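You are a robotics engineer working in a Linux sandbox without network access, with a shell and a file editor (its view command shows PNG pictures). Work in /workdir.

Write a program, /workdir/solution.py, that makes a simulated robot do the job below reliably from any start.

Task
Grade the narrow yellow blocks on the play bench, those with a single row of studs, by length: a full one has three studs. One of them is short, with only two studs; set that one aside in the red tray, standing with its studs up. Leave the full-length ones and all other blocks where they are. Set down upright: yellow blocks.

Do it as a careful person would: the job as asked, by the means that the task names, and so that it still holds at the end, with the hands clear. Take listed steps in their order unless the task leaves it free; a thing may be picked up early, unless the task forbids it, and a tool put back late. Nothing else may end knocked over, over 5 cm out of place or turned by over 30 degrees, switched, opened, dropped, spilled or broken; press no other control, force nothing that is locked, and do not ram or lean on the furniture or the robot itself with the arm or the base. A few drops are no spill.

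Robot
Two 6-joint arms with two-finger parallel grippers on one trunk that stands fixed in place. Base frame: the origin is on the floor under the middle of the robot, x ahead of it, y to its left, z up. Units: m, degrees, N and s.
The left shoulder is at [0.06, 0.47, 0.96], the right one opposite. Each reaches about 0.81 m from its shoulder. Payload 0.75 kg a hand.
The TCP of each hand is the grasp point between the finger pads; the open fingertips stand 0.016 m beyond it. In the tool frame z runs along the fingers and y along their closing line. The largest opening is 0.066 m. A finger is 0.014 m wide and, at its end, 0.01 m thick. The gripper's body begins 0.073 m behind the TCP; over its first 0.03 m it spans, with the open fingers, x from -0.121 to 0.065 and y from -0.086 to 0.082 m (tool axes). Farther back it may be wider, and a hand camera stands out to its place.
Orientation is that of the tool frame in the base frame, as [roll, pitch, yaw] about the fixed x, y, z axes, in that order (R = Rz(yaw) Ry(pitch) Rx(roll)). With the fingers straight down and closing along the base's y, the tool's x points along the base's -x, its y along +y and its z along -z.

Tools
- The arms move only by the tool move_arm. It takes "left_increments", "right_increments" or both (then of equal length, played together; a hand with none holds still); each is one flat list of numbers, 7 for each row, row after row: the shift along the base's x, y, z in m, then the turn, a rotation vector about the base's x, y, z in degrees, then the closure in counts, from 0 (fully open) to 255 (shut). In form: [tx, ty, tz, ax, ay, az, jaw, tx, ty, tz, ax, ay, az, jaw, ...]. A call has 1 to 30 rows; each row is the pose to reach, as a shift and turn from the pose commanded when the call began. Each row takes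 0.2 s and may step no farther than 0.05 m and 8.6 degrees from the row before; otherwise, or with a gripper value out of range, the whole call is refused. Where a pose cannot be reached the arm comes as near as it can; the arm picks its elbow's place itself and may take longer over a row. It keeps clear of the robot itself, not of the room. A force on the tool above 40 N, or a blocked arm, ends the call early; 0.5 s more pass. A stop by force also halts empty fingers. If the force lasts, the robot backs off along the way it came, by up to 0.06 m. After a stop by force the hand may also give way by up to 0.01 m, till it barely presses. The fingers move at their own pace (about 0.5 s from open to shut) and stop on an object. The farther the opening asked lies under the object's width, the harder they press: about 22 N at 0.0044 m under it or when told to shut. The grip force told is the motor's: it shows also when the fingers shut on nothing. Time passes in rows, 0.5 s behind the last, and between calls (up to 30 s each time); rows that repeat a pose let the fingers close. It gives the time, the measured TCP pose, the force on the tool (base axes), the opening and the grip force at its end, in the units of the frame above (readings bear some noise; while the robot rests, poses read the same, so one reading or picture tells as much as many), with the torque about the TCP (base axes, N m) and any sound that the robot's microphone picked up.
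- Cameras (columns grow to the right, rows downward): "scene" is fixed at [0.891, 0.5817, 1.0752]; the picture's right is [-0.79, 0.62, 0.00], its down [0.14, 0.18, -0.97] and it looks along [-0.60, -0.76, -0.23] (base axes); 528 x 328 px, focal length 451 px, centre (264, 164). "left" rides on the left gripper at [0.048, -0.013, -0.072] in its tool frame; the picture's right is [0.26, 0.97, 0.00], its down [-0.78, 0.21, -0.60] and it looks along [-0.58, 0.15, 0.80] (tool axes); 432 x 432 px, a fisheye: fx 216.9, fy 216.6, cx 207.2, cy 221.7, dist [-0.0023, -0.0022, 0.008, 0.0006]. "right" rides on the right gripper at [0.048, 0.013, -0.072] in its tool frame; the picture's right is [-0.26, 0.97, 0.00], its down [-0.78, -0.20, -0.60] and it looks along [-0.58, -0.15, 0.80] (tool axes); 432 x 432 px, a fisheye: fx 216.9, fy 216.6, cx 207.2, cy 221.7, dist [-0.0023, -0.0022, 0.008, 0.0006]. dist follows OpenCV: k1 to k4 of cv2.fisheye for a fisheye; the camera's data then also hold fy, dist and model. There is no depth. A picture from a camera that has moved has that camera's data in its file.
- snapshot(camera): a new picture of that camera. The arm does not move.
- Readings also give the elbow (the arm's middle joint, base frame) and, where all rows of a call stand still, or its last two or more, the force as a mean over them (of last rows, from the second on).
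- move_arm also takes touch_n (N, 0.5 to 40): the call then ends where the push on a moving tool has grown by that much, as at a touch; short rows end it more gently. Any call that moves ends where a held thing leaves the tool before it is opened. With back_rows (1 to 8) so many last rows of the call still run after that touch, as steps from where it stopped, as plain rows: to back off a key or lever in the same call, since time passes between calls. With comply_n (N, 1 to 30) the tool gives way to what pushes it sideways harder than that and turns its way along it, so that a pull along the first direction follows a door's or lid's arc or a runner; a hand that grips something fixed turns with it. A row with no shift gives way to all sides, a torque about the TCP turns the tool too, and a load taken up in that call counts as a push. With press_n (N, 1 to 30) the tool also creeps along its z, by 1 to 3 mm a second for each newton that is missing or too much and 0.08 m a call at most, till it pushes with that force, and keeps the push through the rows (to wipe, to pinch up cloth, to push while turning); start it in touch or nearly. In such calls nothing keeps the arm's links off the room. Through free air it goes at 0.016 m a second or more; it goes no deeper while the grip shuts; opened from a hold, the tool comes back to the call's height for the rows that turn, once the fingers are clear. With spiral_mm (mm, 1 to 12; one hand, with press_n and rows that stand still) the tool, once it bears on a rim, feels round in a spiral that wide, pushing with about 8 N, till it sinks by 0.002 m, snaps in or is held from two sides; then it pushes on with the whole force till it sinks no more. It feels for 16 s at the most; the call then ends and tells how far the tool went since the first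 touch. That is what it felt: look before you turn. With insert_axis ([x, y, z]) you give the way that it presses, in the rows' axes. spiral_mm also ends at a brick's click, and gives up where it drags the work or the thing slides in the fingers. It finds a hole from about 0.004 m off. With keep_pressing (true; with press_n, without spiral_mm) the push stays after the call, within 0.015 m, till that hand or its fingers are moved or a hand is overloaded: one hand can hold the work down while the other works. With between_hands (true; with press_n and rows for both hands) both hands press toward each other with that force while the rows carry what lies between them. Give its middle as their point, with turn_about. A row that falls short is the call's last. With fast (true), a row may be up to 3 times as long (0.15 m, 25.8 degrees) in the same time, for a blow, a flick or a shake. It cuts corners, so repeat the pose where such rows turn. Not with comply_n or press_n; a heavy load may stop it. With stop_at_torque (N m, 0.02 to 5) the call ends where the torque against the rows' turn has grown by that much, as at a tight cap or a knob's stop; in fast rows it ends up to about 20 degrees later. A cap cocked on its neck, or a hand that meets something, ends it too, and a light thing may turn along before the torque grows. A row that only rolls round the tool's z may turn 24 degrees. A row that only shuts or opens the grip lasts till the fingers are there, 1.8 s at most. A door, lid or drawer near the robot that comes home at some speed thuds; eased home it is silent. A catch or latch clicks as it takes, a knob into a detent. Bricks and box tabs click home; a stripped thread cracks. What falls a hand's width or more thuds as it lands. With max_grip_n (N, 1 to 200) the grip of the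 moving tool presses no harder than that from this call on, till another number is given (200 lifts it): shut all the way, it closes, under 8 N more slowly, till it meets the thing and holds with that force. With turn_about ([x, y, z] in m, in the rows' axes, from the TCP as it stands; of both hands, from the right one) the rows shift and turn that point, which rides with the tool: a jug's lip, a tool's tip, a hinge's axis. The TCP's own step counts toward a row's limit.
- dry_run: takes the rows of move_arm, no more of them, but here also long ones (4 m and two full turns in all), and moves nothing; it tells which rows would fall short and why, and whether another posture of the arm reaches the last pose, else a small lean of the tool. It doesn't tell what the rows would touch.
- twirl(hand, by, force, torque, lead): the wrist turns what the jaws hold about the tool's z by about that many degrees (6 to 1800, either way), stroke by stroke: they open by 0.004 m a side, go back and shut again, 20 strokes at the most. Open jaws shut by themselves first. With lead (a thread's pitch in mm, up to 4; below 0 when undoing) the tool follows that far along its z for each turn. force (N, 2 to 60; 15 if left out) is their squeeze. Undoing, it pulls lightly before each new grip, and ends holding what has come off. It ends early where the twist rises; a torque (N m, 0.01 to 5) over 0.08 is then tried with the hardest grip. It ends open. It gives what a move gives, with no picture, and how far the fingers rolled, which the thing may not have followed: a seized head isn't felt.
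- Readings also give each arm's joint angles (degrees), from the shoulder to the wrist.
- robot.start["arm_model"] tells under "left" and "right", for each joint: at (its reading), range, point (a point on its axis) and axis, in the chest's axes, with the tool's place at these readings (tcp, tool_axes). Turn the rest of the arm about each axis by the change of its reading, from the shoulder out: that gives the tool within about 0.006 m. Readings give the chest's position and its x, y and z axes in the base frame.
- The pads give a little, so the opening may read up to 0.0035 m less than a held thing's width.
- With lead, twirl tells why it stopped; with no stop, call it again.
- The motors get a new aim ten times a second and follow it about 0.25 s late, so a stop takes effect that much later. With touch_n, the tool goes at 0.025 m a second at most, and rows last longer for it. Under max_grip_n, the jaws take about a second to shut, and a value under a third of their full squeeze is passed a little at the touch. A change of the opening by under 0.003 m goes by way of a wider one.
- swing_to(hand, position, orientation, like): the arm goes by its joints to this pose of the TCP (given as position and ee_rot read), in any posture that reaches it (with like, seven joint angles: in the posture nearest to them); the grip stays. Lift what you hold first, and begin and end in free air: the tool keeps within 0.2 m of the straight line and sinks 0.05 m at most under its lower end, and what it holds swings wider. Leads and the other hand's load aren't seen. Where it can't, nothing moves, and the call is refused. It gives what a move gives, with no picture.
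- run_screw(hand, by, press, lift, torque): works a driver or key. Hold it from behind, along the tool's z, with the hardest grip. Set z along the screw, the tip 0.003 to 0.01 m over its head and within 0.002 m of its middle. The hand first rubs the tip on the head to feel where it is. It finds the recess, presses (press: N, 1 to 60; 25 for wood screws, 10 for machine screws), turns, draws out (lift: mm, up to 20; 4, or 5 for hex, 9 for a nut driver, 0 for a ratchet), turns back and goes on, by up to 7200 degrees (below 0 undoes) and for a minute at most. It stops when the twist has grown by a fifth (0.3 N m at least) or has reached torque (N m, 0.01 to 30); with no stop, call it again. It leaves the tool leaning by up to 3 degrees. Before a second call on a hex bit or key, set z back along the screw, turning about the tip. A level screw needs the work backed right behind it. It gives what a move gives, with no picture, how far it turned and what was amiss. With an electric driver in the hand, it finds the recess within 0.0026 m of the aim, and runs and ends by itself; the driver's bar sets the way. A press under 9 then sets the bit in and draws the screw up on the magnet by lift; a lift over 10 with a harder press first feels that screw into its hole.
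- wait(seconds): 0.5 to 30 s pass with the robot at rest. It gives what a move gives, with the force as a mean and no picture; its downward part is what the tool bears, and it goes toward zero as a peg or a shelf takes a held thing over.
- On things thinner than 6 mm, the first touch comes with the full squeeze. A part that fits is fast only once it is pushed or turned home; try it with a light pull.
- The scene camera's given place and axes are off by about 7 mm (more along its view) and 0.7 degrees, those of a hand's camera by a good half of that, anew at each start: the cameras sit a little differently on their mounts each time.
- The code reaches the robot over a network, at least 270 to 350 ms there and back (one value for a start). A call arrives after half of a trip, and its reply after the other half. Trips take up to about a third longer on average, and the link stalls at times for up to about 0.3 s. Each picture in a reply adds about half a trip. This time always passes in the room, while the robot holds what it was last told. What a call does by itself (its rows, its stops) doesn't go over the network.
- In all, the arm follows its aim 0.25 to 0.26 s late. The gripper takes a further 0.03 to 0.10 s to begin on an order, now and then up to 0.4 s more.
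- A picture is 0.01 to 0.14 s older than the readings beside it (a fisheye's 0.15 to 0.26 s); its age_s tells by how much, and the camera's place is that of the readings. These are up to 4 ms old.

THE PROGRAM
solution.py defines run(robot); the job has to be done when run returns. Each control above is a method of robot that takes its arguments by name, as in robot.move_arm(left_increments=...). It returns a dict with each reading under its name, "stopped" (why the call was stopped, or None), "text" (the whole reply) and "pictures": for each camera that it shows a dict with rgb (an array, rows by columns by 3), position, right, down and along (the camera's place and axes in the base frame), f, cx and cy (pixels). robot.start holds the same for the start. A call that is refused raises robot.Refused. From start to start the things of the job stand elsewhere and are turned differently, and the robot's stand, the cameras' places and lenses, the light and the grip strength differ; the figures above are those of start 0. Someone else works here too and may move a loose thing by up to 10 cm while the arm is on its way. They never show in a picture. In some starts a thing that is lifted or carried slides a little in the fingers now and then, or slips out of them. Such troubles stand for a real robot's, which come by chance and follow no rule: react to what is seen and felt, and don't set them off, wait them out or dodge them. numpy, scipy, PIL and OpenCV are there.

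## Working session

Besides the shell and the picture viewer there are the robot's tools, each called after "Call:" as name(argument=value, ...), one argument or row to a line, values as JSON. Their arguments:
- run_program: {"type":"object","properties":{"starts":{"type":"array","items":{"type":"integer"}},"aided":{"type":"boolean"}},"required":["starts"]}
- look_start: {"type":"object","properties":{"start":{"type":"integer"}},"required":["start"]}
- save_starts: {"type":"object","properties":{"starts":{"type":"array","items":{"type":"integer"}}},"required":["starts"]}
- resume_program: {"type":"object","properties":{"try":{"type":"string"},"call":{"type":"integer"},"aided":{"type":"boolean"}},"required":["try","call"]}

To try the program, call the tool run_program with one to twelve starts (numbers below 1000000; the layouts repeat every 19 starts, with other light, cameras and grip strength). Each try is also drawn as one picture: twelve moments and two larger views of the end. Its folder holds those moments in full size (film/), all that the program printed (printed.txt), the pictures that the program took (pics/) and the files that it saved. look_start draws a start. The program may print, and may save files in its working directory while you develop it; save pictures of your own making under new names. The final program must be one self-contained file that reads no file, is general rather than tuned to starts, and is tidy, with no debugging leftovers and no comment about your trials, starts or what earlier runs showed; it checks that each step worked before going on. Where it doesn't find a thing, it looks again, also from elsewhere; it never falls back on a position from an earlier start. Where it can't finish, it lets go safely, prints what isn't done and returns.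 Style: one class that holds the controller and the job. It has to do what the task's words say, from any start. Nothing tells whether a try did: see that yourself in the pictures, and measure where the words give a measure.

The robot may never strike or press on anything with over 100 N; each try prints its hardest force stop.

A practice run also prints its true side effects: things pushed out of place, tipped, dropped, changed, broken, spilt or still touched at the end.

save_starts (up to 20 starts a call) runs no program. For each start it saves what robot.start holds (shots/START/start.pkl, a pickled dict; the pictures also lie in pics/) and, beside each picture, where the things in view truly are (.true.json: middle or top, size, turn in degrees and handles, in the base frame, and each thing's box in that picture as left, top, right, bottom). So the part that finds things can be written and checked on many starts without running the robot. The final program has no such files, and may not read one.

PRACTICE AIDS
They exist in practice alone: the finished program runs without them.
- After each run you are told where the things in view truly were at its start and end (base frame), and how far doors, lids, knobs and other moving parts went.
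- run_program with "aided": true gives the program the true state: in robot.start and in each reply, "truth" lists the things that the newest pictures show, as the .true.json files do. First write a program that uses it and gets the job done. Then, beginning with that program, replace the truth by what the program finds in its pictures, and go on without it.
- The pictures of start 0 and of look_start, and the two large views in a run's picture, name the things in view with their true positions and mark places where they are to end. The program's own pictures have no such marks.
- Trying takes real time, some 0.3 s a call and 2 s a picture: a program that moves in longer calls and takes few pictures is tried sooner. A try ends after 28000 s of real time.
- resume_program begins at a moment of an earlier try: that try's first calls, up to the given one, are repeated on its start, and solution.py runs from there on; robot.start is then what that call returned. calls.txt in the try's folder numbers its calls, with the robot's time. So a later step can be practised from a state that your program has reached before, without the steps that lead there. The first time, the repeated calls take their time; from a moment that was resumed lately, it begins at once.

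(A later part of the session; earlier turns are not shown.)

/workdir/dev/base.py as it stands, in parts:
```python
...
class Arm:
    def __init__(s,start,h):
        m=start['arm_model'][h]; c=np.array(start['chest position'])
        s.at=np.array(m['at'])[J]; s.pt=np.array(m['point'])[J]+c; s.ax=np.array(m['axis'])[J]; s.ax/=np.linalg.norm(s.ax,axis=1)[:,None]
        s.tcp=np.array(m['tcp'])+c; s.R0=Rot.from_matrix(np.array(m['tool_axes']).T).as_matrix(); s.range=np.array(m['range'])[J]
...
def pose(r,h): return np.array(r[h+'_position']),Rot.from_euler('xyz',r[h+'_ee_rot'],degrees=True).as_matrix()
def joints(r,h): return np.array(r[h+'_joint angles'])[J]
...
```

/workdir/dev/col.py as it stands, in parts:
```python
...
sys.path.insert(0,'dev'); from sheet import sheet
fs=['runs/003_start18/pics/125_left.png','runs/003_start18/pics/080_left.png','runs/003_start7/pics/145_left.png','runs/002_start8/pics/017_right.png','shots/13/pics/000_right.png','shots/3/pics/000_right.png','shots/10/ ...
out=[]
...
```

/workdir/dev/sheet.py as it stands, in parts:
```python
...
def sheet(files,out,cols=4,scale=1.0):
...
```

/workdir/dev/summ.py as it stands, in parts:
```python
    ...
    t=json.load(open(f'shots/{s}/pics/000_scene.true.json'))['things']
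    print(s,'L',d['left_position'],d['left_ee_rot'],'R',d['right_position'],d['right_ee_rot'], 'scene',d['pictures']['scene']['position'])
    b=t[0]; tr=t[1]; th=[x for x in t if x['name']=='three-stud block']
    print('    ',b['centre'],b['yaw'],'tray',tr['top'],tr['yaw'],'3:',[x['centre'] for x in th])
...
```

View /workdir/dev/sheet.png

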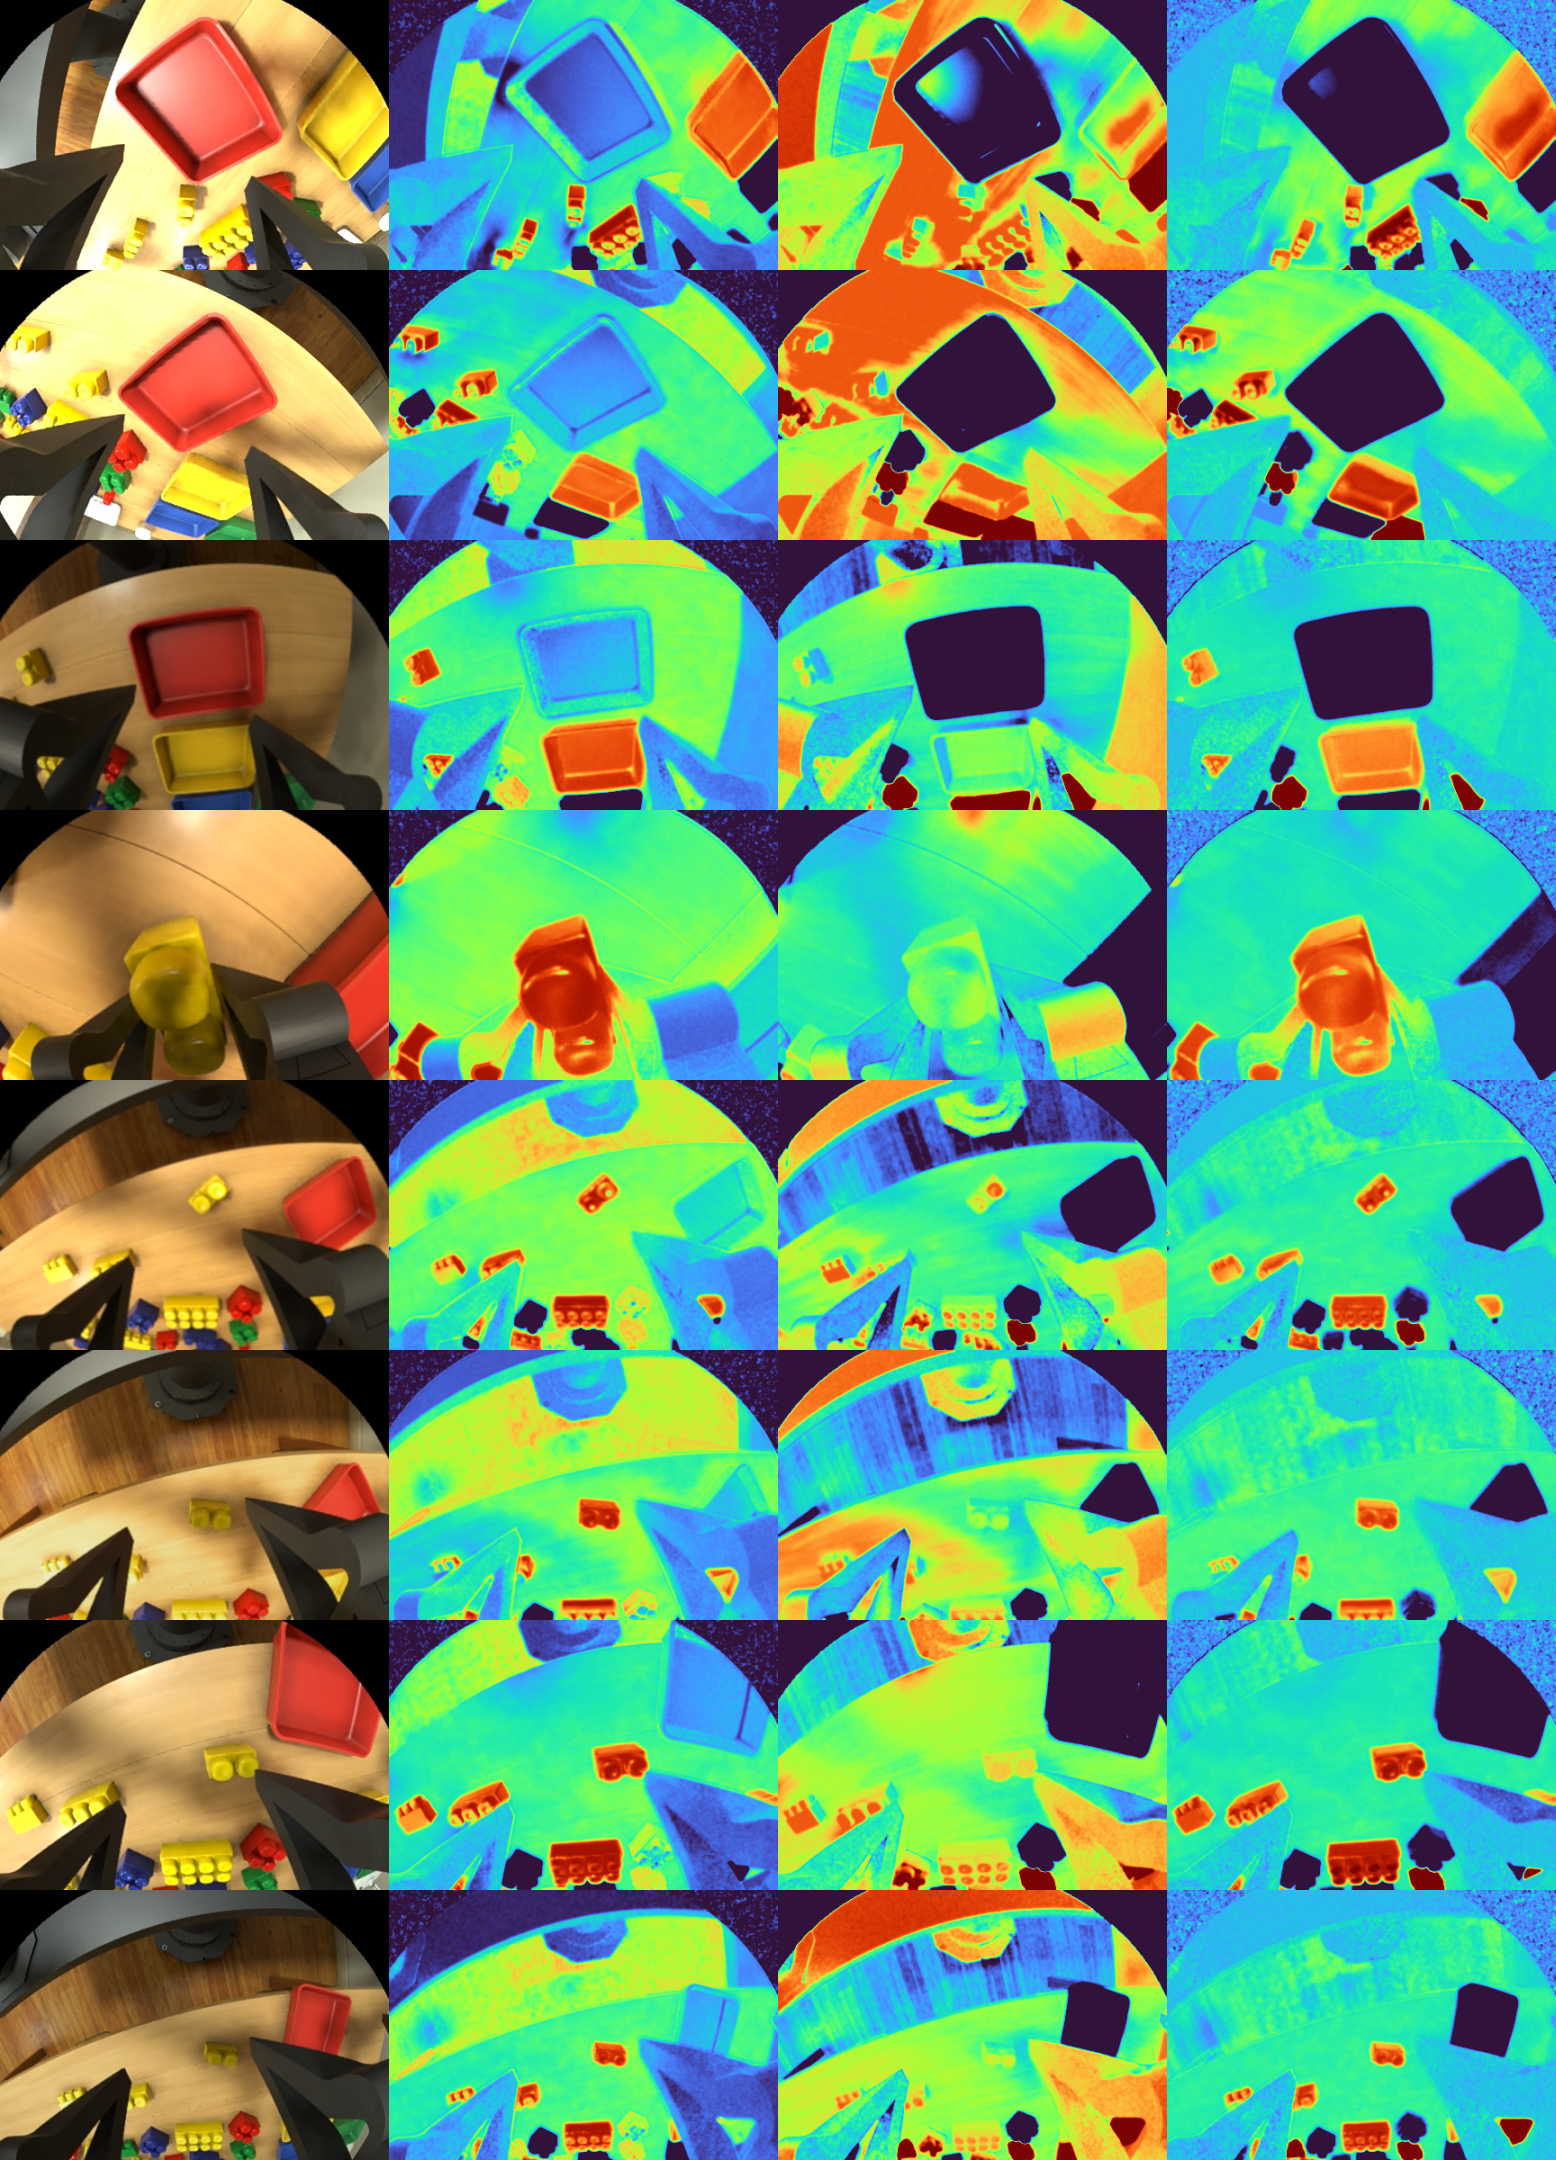

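```bash
cd /workdir; cat > dev/vis0.py <<'E'
import numpy as np, cv2
from types import SimpleNamespace as NS
from scipy.spatial.transform import Rotation as Rot
from scipy.optimize import least_squares
def rays_of(pic):
    h,w=pic['rgb'].shape[:2]
    u,v=np.meshgrid(np.arange(w),np.arange(h))
    x=(u+OFF-pic['cx'])/pic['f']; y=(v+OFF-pic['cy'])/pic.get('fy',pic['f'])
    if pic.get('model')=='fisheye':
        d=np.maximum(np.hypot(x,y),1e-9); t=d.copy()
        for _ in range(6): t=d/(1+sum(k*t**(2*i+2) for i,k in enumerate(pic['dist'])))
        return np.dstack([x/d*np.sin(t),y/d*np.sin(t),np.cos(t)])
    r=np.dstack([x,y,np.ones_like(x)]); return r/np.linalg.norm(r,axis=2,keepdims=True)
OFF=0.5
def view(pic):
    x=cv2.GaussianBlur(pic['rgb'].astype(np.float32),(0,0),.6); R,G,B=x[...,0],x[...,1],x[...,2]
    v=NS(rgb=pic['rgb'],f=pic['f'],rays=rays_of(pic),p=np.array(pic['position']),R=Rot.from_matrix(np.array([pic['right'],pic['down'],pic['along']]).T).as_matrix())
    v.yellow=(G-B)/(G+8)-np.abs(R-G)/(R+8)-2*np.maximum(G-R-5,0)/(G+8)
    v.red=(R-G)/(R+8)-np.maximum(G-B,0)/(G+8)
    warm=R-B; ref=np.percentile(warm,75)
    v.hidden=(warm<.28*ref)&(R<200)
    return v
def outline(a,b,r,z,n=5):
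    t=np.concatenate([np.linspace(0,np.pi/2,n)+k*np.pi/2 for k in range(4)]); m=t.reshape(4,n).mean(1).repeat(n)
    return np.c_[np.sign(np.cos(m))*(a-r)+r*np.cos(t),np.sign(np.sin(m))*(b-r)+r*np.sin(t),np.full(len(t),z)]
def brick(n,m=1,H=.038,sr=.0135,sc=.012,top=.003,cr=.002,shrink=0):
    parts=[np.vstack([outline(n*.0165-shrink,m*.0165-shrink,cr,z,2) for z in (0,H)])]
    stud=np.vstack([outline(sr,sr,sc,H),outline(sr,sr,sc,.058-top),outline(sr-.3*top,sr-.3*top,sc-.3*top,.058-.3*top),outline(sr-top,sr-top,sc-top,.058)])
    for i in range(n):
        for j in range(m): parts.append(stud+[(i-(n-1)/2)*.033,(j-(m-1)/2)*.033,0])
    return parts
def tray(a=.095,b=.0775,r=.02,lip=.004,inset=.01,rb=.015):
    return [np.vstack([outline(a,b,r,z) for z in (.05,.05-lip)]),np.vstack([outline(a-.004,b-.004,r-.004,.05),outline(a-inset,b-inset,rb,0)])]
def sdist(parts,R,t,rays):
    out=None
    for P in parts:
        V=P@R.T+t; V/=np.linalg.norm(V,axis=1)[:,None]; a=V.mean(0); a/=np.linalg.norm(a)
        e1=np.cross(a,[.1,1,0]); e1/=np.linalg.norm(e1); e2=np.cross(a,e1)
        uv=(V@np.array([e1,e2]).T)/np.maximum(V@a,.05)[:,None]
        H=V[cv2.convexHull(uv.astype(np.float32),returnPoints=False).ravel()]
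        N=np.cross(H,np.roll(H,-1,0)); N/=np.linalg.norm(N,axis=1)[:,None]+1e-12
        N*=-np.sign(N@a)[:,None]
        d=(rays@N.T).max(1); out=d if out is None else np.minimum(out,d)
    return out
def patch(v,feat,blob,others,band=6,n=1500):
    k=lambda r:cv2.getStructuringElement(cv2.MORPH_ELLIPSE,(2*r+1,2*r+1))
    b=blob.astype(np.uint8); near=cv2.dilate(b,k(2))>0
    hid=(cv2.dilate((v.hidden|others).astype(np.uint8),k(1))>0)
    zone=(cv2.dilate(b,k(band))>0)&~hid
    ring=zone&~near
    if ring.sum()<10: return None
    lo=np.median(feat[ring]); hi=np.median(feat[blob])
    tgt=np.clip((feat-lo)/(hi-lo),0,1); tgt=np.clip((tgt-.5)*2+.5,0,1)
    zone&=~(cv2.erode(b,k(band))>0)
    i=np.flatnonzero(zone); i=i[np.random.default_rng(0).permutation(len(i))[:n]]
    return NS(rays=v.rays.reshape(-1,3)[i],tgt=tgt.ravel()[i],i=i)
def resid(v,pa,parts,R,t,s=1.):
    return .5-.5*np.tanh(sdist(parts,R,t,pa.rays)*v.f/s)-pa.tgt
def Rz(a): return Rot.from_euler('z',a,degrees=True).as_matrix()
def blobs(mask,minarea=40):
    n,l,st,_=cv2.connectedComponentsWithStats(mask.astype(np.uint8))
    out=[]
    for i in range(1,n):
        if st[i,4]>=minarea:
            c,_=cv2.findContours((l==i).astype(np.uint8),cv2.RETR_EXTERNAL,cv2.CHAIN_APPROX_NONE)
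            out.append(cv2.drawContours(np.zeros(mask.shape,np.uint8),c,-1,1,-1)>0)
    return out
def draw(v,im,parts,R,t,col,s=1):
    m=(sdist(parts,R,t,v.rays.reshape(-1,3)).reshape(v.rays.shape[:2])*v.f).astype(np.float32)
    m=cv2.resize(m,None,fx=s,fy=s)<0
    c,_=cv2.findContours(m.astype(np.uint8),cv2.RETR_LIST,cv2.CHAIN_APPROX_NONE); cv2.drawContours(im,c,-1,col,1)
E
cat > dev/calib.py <<'E'
import sys; sys.path.insert(0,'/workdir/dev')
from vis0 import *; from kin import *; import pickle,glob; from sheet import sheet
np.set_printoptions(suppress=True,linewidth=180,formatter={'float':lambda x:'%5.1f'%x})
data=[];ims=[]
for f in sorted(glob.glob('runs/00[23]_*/log.pkl')):
    log=pickle.load(open(f,'rb')); st=log[0][1]; T=st['truth']
    three=[t for t in T if t['name']=='three-stud block' and t['tilt']==0][0]
    objs=[('b2',brick(2),Rz(T[0]['yaw']),np.r_[T[0]['centre'][:2],.76]),('tray',tray(),Rz(T[1]['yaw']),np.r_[T[1]['top'][:2],.76]),('b3',brick(3),Rz(three['yaw']),np.r_[three['centre'][:2],.76])]
    for e in log:
        tag,r=e[:2]
        if tag=='shut':break
        if 'right_position' in r: last=r
        for h,pic in r['pictures'].items():
            if h=='scene':continue
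            v=view(pic); ym=(v.yellow>.52)&~v.hidden; rm=(v.red>.12)&~v.hidden; obs=[]
            for name,parts,R,t in objs:
                feat,m=(v.red,rm) if name=='tray' else (v.yellow,ym)
                c=v.R.T@(t+[0,0,.03]-v.p); c/=np.linalg.norm(c)
                if c[2]<.4: continue
                ar=(sdist(parts,v.R.T@R,v.R.T@(t-v.p),v.rays.reshape(-1,3))<0).sum()
                best=None
                for b in blobs(m):
                    d=v.rays[b].mean(0); d/=np.linalg.norm(d); a=np.degrees(np.arccos(d@c))
                    if a<9 and .7<b.sum()/max(ar,1)<1.3 and (best is None or a<best[0]): best=(a,b,d)
                if best:
                    pa=patch(v,feat,best[1],m&~best[1])
                    if pa: obs.append((name,parts,R,t,pa,c,best[2]))
            if len(obs)<1: continue
            w=np.mean([np.cross(o[6],o[5]) for o in obs],0)
            def res(x,s):
                Rc=v.R@Rot.from_rotvec(x[:3]/57.3).as_matrix(); pc=v.p+x[3:]/1000
                return np.concatenate([resid(v,o[4],o[1],Rc.T@o[2],Rc.T@(o[3]-pc),s) for o in obs]+[x/100])
            x=np.r_[w*57.3,0,0,0]
            for s in (4,1.2): x=least_squares(res,x,args=(s,),x_scale=[1,1,1,4,4,4],diff_step=None,max_nfev=30).x
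            Rc=v.R@Rot.from_rotvec(x[:3]/57.3).as_matrix(); pc=v.p+x[3:]/1000
            p,Rt=pose(last,h); dR=Rc@v.R.T
            dt=pc+dR@(p-v.p)-p
            rms=np.sqrt(np.mean(res(x,1.2)**2))
            data.append(dict(f=f,h=h,v=v,obs=obs,Rc=Rc,pc=pc,q=joints(last,h),pose=(p,Rt),rms=rms,st=st))
            if len(obs)>1 and any(o[0]=='tray' for o in obs):
                print(f[9:16],h[0],len(obs),'%.2f'%rms,'rot base',Rot.from_matrix(dR).as_rotvec(degrees=True),'tool',Rt.T@Rot.from_matrix(dR).as_rotvec(degrees=True),'dcam',x[3:],'dtcp',dt*1000,'q',joints(last,h).astype(int))
for d in data: d['v']=NS(f=d['v'].f,p=d['v'].p,R=d['v'].R); d['st']={k:v for k,v in d['st'].items() if k!='pictures'}
pickle.dump(data,open('dev/calib.pkl','wb'))
E
time python3 dev/calib.py | sort -s -k1,2
```

```text
start0/ l 3 0.27 rot base [ -2.0   1.5   1.9] tool [  0.7  -1.7  -2.5] dcam [ -0.1  -3.6  -5.8] dtcp [  1.3  -4.1  -4.0] q [ 25  31  74  28  59 -64]
start0/ l 3 0.27 rot base [ -1.7   2.1   1.7] tool [  0.9  -2.0  -2.4] dcam [  1.2  -3.7  -3.1] dtcp [  2.1  -4.7  -0.9] q [ 17  31  70  30  74 -84]
start0/ l 2 0.24 rot base [ -1.7   1.4   1.9] tool [ -0.4  -2.0  -2.1] dcam [ -3.4  -4.8  -0.3] dtcp [ -1.2  -5.7   2.3] q [   6   44   56   40   86 -100]
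start0/ l 2 0.33 rot base [ -2.2  -2.2   3.3] tool [ -0.8  -2.7  -3.6] dcam [-13.8   1.1 -21.8] dtcp [-12.5   4.9 -18.4] q [ 45   4 114 -37  33  57]
start0/ l 2 0.11 rot base [ -2.2   1.0   1.9] tool [  1.8   0.1  -2.5] dcam [  3.7  -0.7  -7.1] dtcp [  3.2  -0.8  -7.7] q [32 32 73 -2 58  9]
start0/ r 3 0.13 rot base [ -0.2   1.3  -0.9] tool [  0.2   1.3   1.0] dcam [  2.9   6.7   4.3] dtcp [  1.1   5.6   3.3] q [ 28  44  35   0 100  25]
start11 l 2 0.11 rot base [ -1.8   1.1   3.6] tool [  1.9   1.1  -3.6] dcam [  8.3   3.6  -6.8] dtcp [  5.9   4.1  -8.1] q [50 10 78  0 91 50]
start11 l 2 0.29 rot base [ -3.2   0.2   3.3] tool [  2.5   2.0  -3.3] dcam [  2.9  10.1  -5.6] dtcp [  0.5   7.8  -7.8] q [42 32 64  0 82 78]
start11 l 2 0.32 rot base [ -1.4   3.2   4.1] tool [  0.9  -1.0  -5.3] dcam [  2.9  -6.4  -3.9] dtcp [  6.1  -5.5  -3.6] q [ 21   2 110  31  57 -73]
start11 l 2 0.20 rot base [ -2.0  -1.4   3.1] tool [ -0.2   0.4  -3.9] dcam [  3.4  -0.2  -4.3] dtcp [  0.3   1.7  -5.5] q [ 67  44  53 -37  97 111]
start11 l 2 0.19 rot base [ -2.6  -1.4   3.7] tool [  0.5  -1.2  -4.5] dcam [ -5.4  -1.7 -12.6] dtcp [ -5.6   1.4 -11.6] q [ 67   5 105 -31  63  82]
start11 r 2 0.25 rot base [  1.1  -0.9  -0.5] tool [  0.7  -1.4   0.1] dcam [  2.2   6.2  -3.5] dtcp [  3.3   6.3  -1.5] q [ 32  20  92  37  39 -60]
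start11 r 2 0.28 rot base [ -2.8   1.7   0.4] tool [  0.1   3.3  -0.4] dcam [  8.9  18.8   2.0] dtcp [  6.8  16.2  -1.6] q [ 40  41  49   5  74 -16]
start11 r 3 0.18 rot base [  0.0   2.1   0.6] tool [ -1.0   1.9  -0.3] dcam [ 12.7   4.9  -4.7] dtcp [ 10.4   5.5  -6.9] q [48 45 37 -5 83 23]
start11 r 2 0.17 rot base [  0.4  -0.8  -1.0] tool [  0.6  -0.9   0.8] dcam [  4.0   0.7  -3.7] dtcp [  4.7  -0.5  -2.4] q [ 54  32  86 -35  31  54]
start11 r 2 0.27 rot base [  1.7  -1.1   0.1] tool [  0.9  -1.5  -1.0] dcam [ -0.0   6.9   0.6] dtcp [  0.3   7.5   3.0] q [ 24  42  62  42  70 -87]
start11 r 3 0.25 rot base [  0.1   1.4  -0.3] tool [ -0.8   1.0   0.7] dcam [ 10.8   6.8  -2.1] dtcp [  9.9   6.7  -3.6] q [44 19 86  0 46  3]
start11 r 2 0.27 rot base [  1.9  -1.5   0.4] tool [  1.2  -1.4  -1.6] dcam [ -2.1   6.6  -0.1] dtcp [ -2.0   7.3   2.4] q [ 24  44  58  41  76 -90]
start11 r 2 0.26 rot base [ -0.7  -3.5  -0.1] tool [  3.4  -0.9  -0.9] dcam [-17.5  11.9  -4.8] dtcp [-14.0  11.1  -3.0] q [ 41  42  39   6  85 -21]
start18 l 3 0.28 rot base [ -5.7   1.3   1.5] tool [  4.8   2.0  -2.9] dcam [  2.1   2.9  -0.6] dtcp [  0.2  -1.3  -4.0] q [ 65  37  46 -14  91  72]
start18 l 3 0.22 rot base [ -5.5   1.2   1.1] tool [  4.3   0.5  -3.7] dcam [ -9.7   2.5  -3.9] dtcp [-10.6   0.1  -5.8] q [ 78  21  76 -29  73  77]
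start18 l 2 0.24 rot base [ -6.3  -0.8   2.2] tool [  5.7   2.8  -2.3] dcam [ -4.6   8.4  -3.8] dtcp [ -4.9   1.6  -7.2] q [55 44 44 -1 91 88]
start18 l 2 0.42 rot base [ -4.0  -2.5   5.3] tool [ -3.4  -4.8  -4.0] dcam [-24.6  -9.9  -4.7] dtcp [-17.7  -6.3   2.1] q [ 47  -3 121  19  25 -26]
start18 l 2 0.31 rot base [ -5.7  -2.1   3.1] tool [ -1.0  -6.1  -2.9] dcam [-12.5  -6.2  -6.1] dtcp [ -7.1 -12.6  -0.6] q [ 54  48  30   1 102 -25]
start18 l 2 0.33 rot base [ -5.2   2.9   1.8] tool [  4.3   0.3  -4.4] dcam [ -0.7  -5.5   0.6] dtcp [ -2.0  -6.8  -1.1] q [ 72   5 105 -27  51  61]
start18 l 2 0.33 rot base [ -2.1   0.2   5.5] tool [ -3.1  -2.2  -4.5] dcam [ -2.9  -6.7  -0.7] dtcp [  4.6  -5.3   2.2] q [ 42  18 104  48  35 -76]
start18 r 2 0.12 rot base [ -1.1   0.3  -2.6] tool [  1.0   0.5   2.5] dcam [ -6.6   2.5   7.5] dtcp [ -7.3  -0.9   7.3] q [54 44 51  0 84 45]
start18 r 3 0.12 rot base [ -0.5  -0.0  -1.8] tool [  0.4   0.2   1.8] dcam [-11.0  -2.0  13.0] dtcp [-10.8  -4.0  12.9] q [35 31 64  0 86 12]
start18 r 2 0.18 rot base [  0.2  -0.9  -2.4] tool [  1.5  -0.9   1.9] dcam [-20.0   1.3  -0.1] dtcp [-19.6  -2.0   1.1] q [ 61  -6 131 -51  40  88]
start18 r 3 0.20 rot base [ -0.5  -0.1  -2.0] tool [  0.4   0.2   2.0] dcam [-10.1  -4.0  12.4] dtcp [ -9.4  -6.1  12.3] q [35 29 76  0 73  2]
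start18 r 2 0.22 rot base [ -0.2   1.1  -2.3] tool [  0.6  -0.1   2.5] dcam [  1.8 -16.5   5.8] dtcp [  4.6 -16.4   5.6] q [   8   31   75   41   81 -104]
start18 r 3 0.16 rot base [  0.0   0.7  -2.5] tool [  0.8   0.5   2.4] dcam [-13.1  -6.0   7.1] dtcp [-11.8  -8.7   6.4] q [ 29  -8 124  11  37 -20]
start7/ l 2 0.15 rot base [  0.0   0.7   3.5] tool [ -0.0   0.7  -3.5] dcam [  0.7   9.8  -1.3] dtcp [ -1.0  12.7  -1.8] q [59  8 74  0 98 59]
start7/ l 2 0.12 rot base [ -0.4   2.3   3.7] tool [  1.4   1.8  -3.7] dcam [  4.2   2.6  -2.6] dtcp [  1.8   5.1  -4.4] q [36 25 62  0 92  9]
start7/ r 3 0.14 rot base [  2.3   0.8  -4.1] tool [ -0.8  -2.4   4.0] dcam [ -4.3  -4.9   2.2] dtcp [ -1.8  -2.8   4.1] q [ 43  23  69   1  89 -46]
start7/ r 3 0.15 rot base [  2.4   0.9  -4.6] tool [ -0.8  -1.8   4.9] dcam [ -9.4  -1.9   4.4] dtcp [ -6.1  -2.8   5.9] q [ 41  10  97   7  60 -24]
start7/ r 3 0.17 rot base [  3.6   2.4  -3.2] tool [ -1.1   1.2   5.1] dcam [-15.7   1.8  -0.4] dtcp [-16.2  -1.2  -3.2] q [ 66  10 117 -55  36  92]
start7/ r 3 0.16 rot base [  2.0   0.6  -4.4] tool [ -1.5  -1.6   4.3] dcam [ -9.8  -1.5   5.1] dtcp [ -7.7  -1.4   6.1] q [ 47  24  79   1  76 -15]
start7/ r 3 0.12 rot base [  2.2   1.8  -4.5] tool [ -0.2  -2.8   4.6] dcam [ -0.1  -7.2   0.6] dtcp [  3.4  -4.6   3.3] q [ 35  18  80  14  78 -68]
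start8/ r 3 0.15 rot base [ -0.1  -0.8  -2.7] tool [  0.1  -0.8   2.7] dcam [ -8.7   8.8  10.3] dtcp [ -8.4   6.5  11.0] q [22  4 93  0 82 22]
start8/ r 3 0.19 rot base [  0.4  -0.0  -2.6] tool [ -0.3  -0.3   2.6] dcam [ -6.2   3.2   8.5] dtcp [ -5.1   1.8   8.7] q [36 35 50  0 94 -9]
real	1m13.592s
user	2m11.914s
sys	0m5.039s
```

```bash
cd /workdir; python3 - <<'E'
import sys; sys.path.insert(0,'/workdir/dev')
from kin import *; import pickle,glob,cv2
rows=[]
for f in sorted(glob.glob('runs/003_*/log.pkl')):
  for tag,r,c in pickle.load(open(f,'rb')):
    if c: rows.append((joints(r,c[0])[2],np.linalg.norm(r[c[0]+'_wrist_force'])))
rows=np.array(rows)
for lo in range(20,130,10):
    m=(rows[:,0]>=lo)&(rows[:,0]<lo+10)
    if m.any(): print(lo,m.sum(),rows[m,1].max().round(1))
a=cv2.imread('shots/18/pics/000_scene.png')[0:200,30:400]
b=cv2.imread('shots/8/pics/000_scene.png')[0:180,150:520]
c=cv2.imread('shots/11/pics/000_scene.png')[0:140,100:470]
im=np.vstack([a,b,c]); im=np.uint8(255*(im/255.)**.55)
cv2.imwrite('dev/z.png',cv2.resize(im,None,fx=3,fy=3,interpolation=cv2.INTER_CUBIC))
E
cat > dev/shape.py <<'E'
import sys; sys.path.insert(0,'/workdir/dev')
from vis0 import *; import pickle
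np.set_printoptions(suppress=True,linewidth=180,precision=2)
D=pickle.load(open('dev/calib.pkl','rb'))
def fitshape(name,mk,x0,sel):
    obs=[]
    for d in D:
        for o in d['obs']:
            if o[0]==name and sel(d,o):
                R=d['Rc'].T@o[2];t=d['Rc'].T@(o[3]-d['pc']); obs.append([d['v'],o[4],R,t,np.zeros(6)])
    obs=obs[::max(1,len(obs)//16)]; print(name,len(obs))
    def r1(ob,parts,y): return np.r_[resid(ob[0],ob[1],parts,Rot.from_rotvec(y[:3]/57.3).as_matrix()@ob[2],ob[3]+y[3:]/1000,1.2),y[:3]/3,y[3:]/20]
    x=np.array(x0,float)
    for it in range(10):
        H=np.eye(len(x))*.5; g=np.zeros(len(x)); tot=[]
        parts=mk(x); dp=[mk(x+.05*e) for e in np.eye(len(x))]
        for ob in obs:
            ob[4]=least_squares(lambda y:r1(ob,parts,y),ob[4],max_nfev=6).x; y=ob[4]; r=r1(ob,parts,y)
            Jy=np.array([(r1(ob,parts,y+.02*e)-r)/.02 for e in np.eye(6)]).T; Jx=np.array([(r1(ob,p,y)-r)/.05 for p in dp]).T
            Jx-=Jy@np.linalg.lstsq(Jy,Jx,rcond=None)[0]; H+=Jx.T@Jx; g+=Jx.T@r; tot.append(np.mean(r**2))
        x-=np.clip(np.linalg.solve(H,g),-2,2)
    print(x,np.sqrt(np.mean(tot)))
fitshape('b2',lambda x:brick(2,1,*(x/1000)),[38,13.5,12,3,2],lambda d,o:np.linalg.norm(o[3]-d['pc'])<.26)
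fitshape('tray',lambda x:tray(.095,*(x/1000)),[77.5,20,4,10,15],lambda d,o:np.linalg.norm(o[3]-d['pc'])<.4)
E
export OMP_NUM_THREADS=1; time python3 dev/shape.py
```

```text
20 5 34.0
30 34 36.7
40 40 33.2
50 34 29.7
60 63 24.1
70 69 21.3
80 22 21.0
90 47 18.0
100 27 16.5
110 37 15.6
120 35 15.8
b2 17
[38.61 14.06 11.76  2.35  2.47] 0.10112411142573978
tray 18
[78.25 18.96  4.89 18.68  6.73] 0.19109385564236725
real	0m37.739s
user	0m37.354s
sys	0m0.271s
```

View /workdir/dev/z.png

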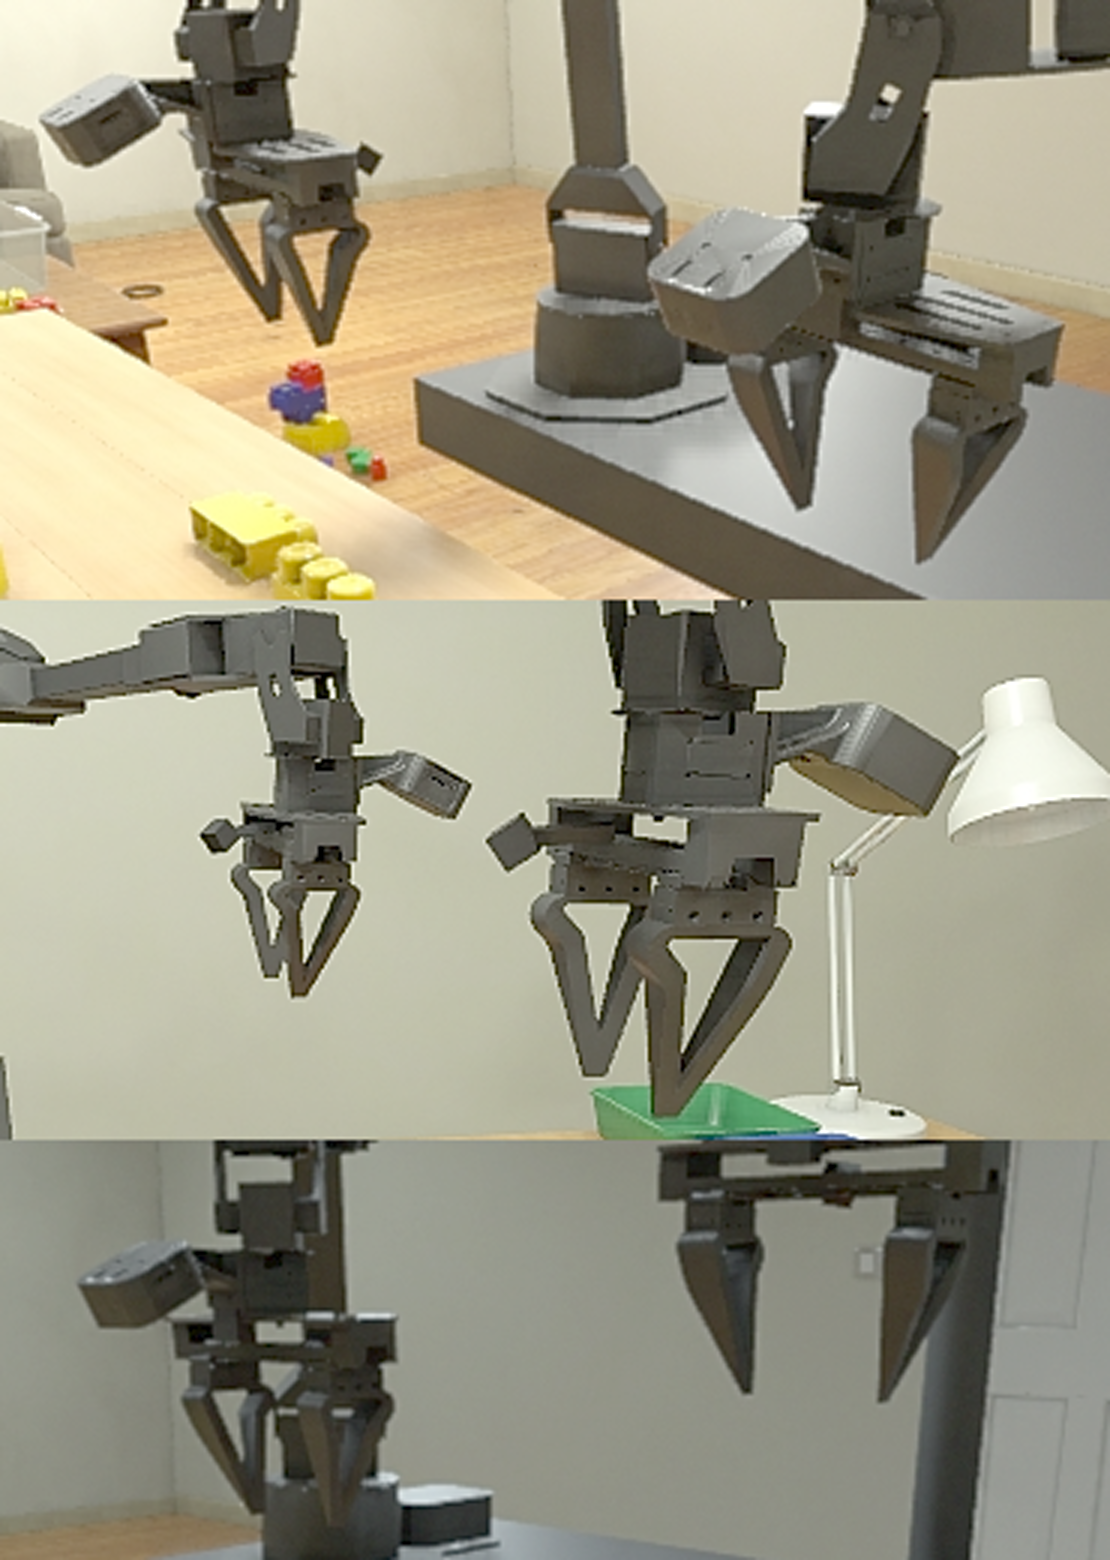

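```bash
cd /workdir; cat > dev/ov.py <<'E'
import sys; sys.path.insert(0,'/workdir/dev')
from vis0 import *; import pickle,json; from sheet import sheet
def load(f):
    p=json.load(open(f[:-4]+'.json')); p['rgb']=cv2.imread(f)[...,::-1]; return p
ims=[]
for f,c,yaw in [('runs/003_start7/pics/145_left.png',(.463,.196),-89),('runs/003_start18/pics/099_left.png',(.391,-.001),-26),('shots/12/pics/000_scene.png',(.419,.195),28),('runs/003_start18/pics/072_right.png',(.391,-.001),-26)]:
    v=view(load(f)); m=(v.red>.12)&~v.hidden; b=max(blobs(m),key=np.sum); pa=patch(v,v.red,b,m&~b)
    parts=tray(.095,.0775,.019,.005,.012,.012)
    def P(x): return v.R.T@Rot.from_rotvec(x[:3]/57.3).as_matrix()@Rz(yaw),v.R.T@(np.r_[c,.76]+x[3:]/1000-v.p)
    x=np.zeros(6)
    for s in (8,3,1.2): x=least_squares(lambda x:resid(v,pa,parts,*P(x),s),x,x_scale=[1,1,1,4,4,4]).x
    print(x.round(1),np.sqrt(np.mean(resid(v,pa,parts,*P(x),1.2)**2)))
    im=cv2.resize(v.rgb[...,::-1],None,fx=3,fy=3,interpolation=cv2.INTER_CUBIC); draw(v,im,parts,*P(x),(0,255,0),3)
    ft=cv2.applyColorMap(cv2.resize(np.uint8(np.clip((v.red+.4)/1.2,0,1)*255),None,fx=3,fy=3,interpolation=cv2.INTER_CUBIC),cv2.COLORMAP_TURBO); draw(v,ft,parts,*P(x),(255,255,255),3)
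    ys,xs=np.nonzero(b); cy,cx=int(ys.mean()*3),int(xs.mean()*3)
    for k in (im,ft): ims.append(cv2.copyMakeBorder(k,300,300,300,300,0)[cy+300-230:cy+300+230,cx:cx+600])
sheet(ims,'dev/sheet.png',2,1)
E
python3 dev/ov.py
```

```text
[-0.9 -2.8 -3.7  9.5 -5.   5.3] 0.054438180947560665
[ 3.9  1.2 -4.1 -0.9 27.3 -6. ] 0.1203326740597943
[ -1.7   0.3   0.5  11.2 -10.1  24.2] 0.1219620641274785
[-1.8 -0.8  2.8  1.7  3.9 -3.2] 0.20493130882111624
```

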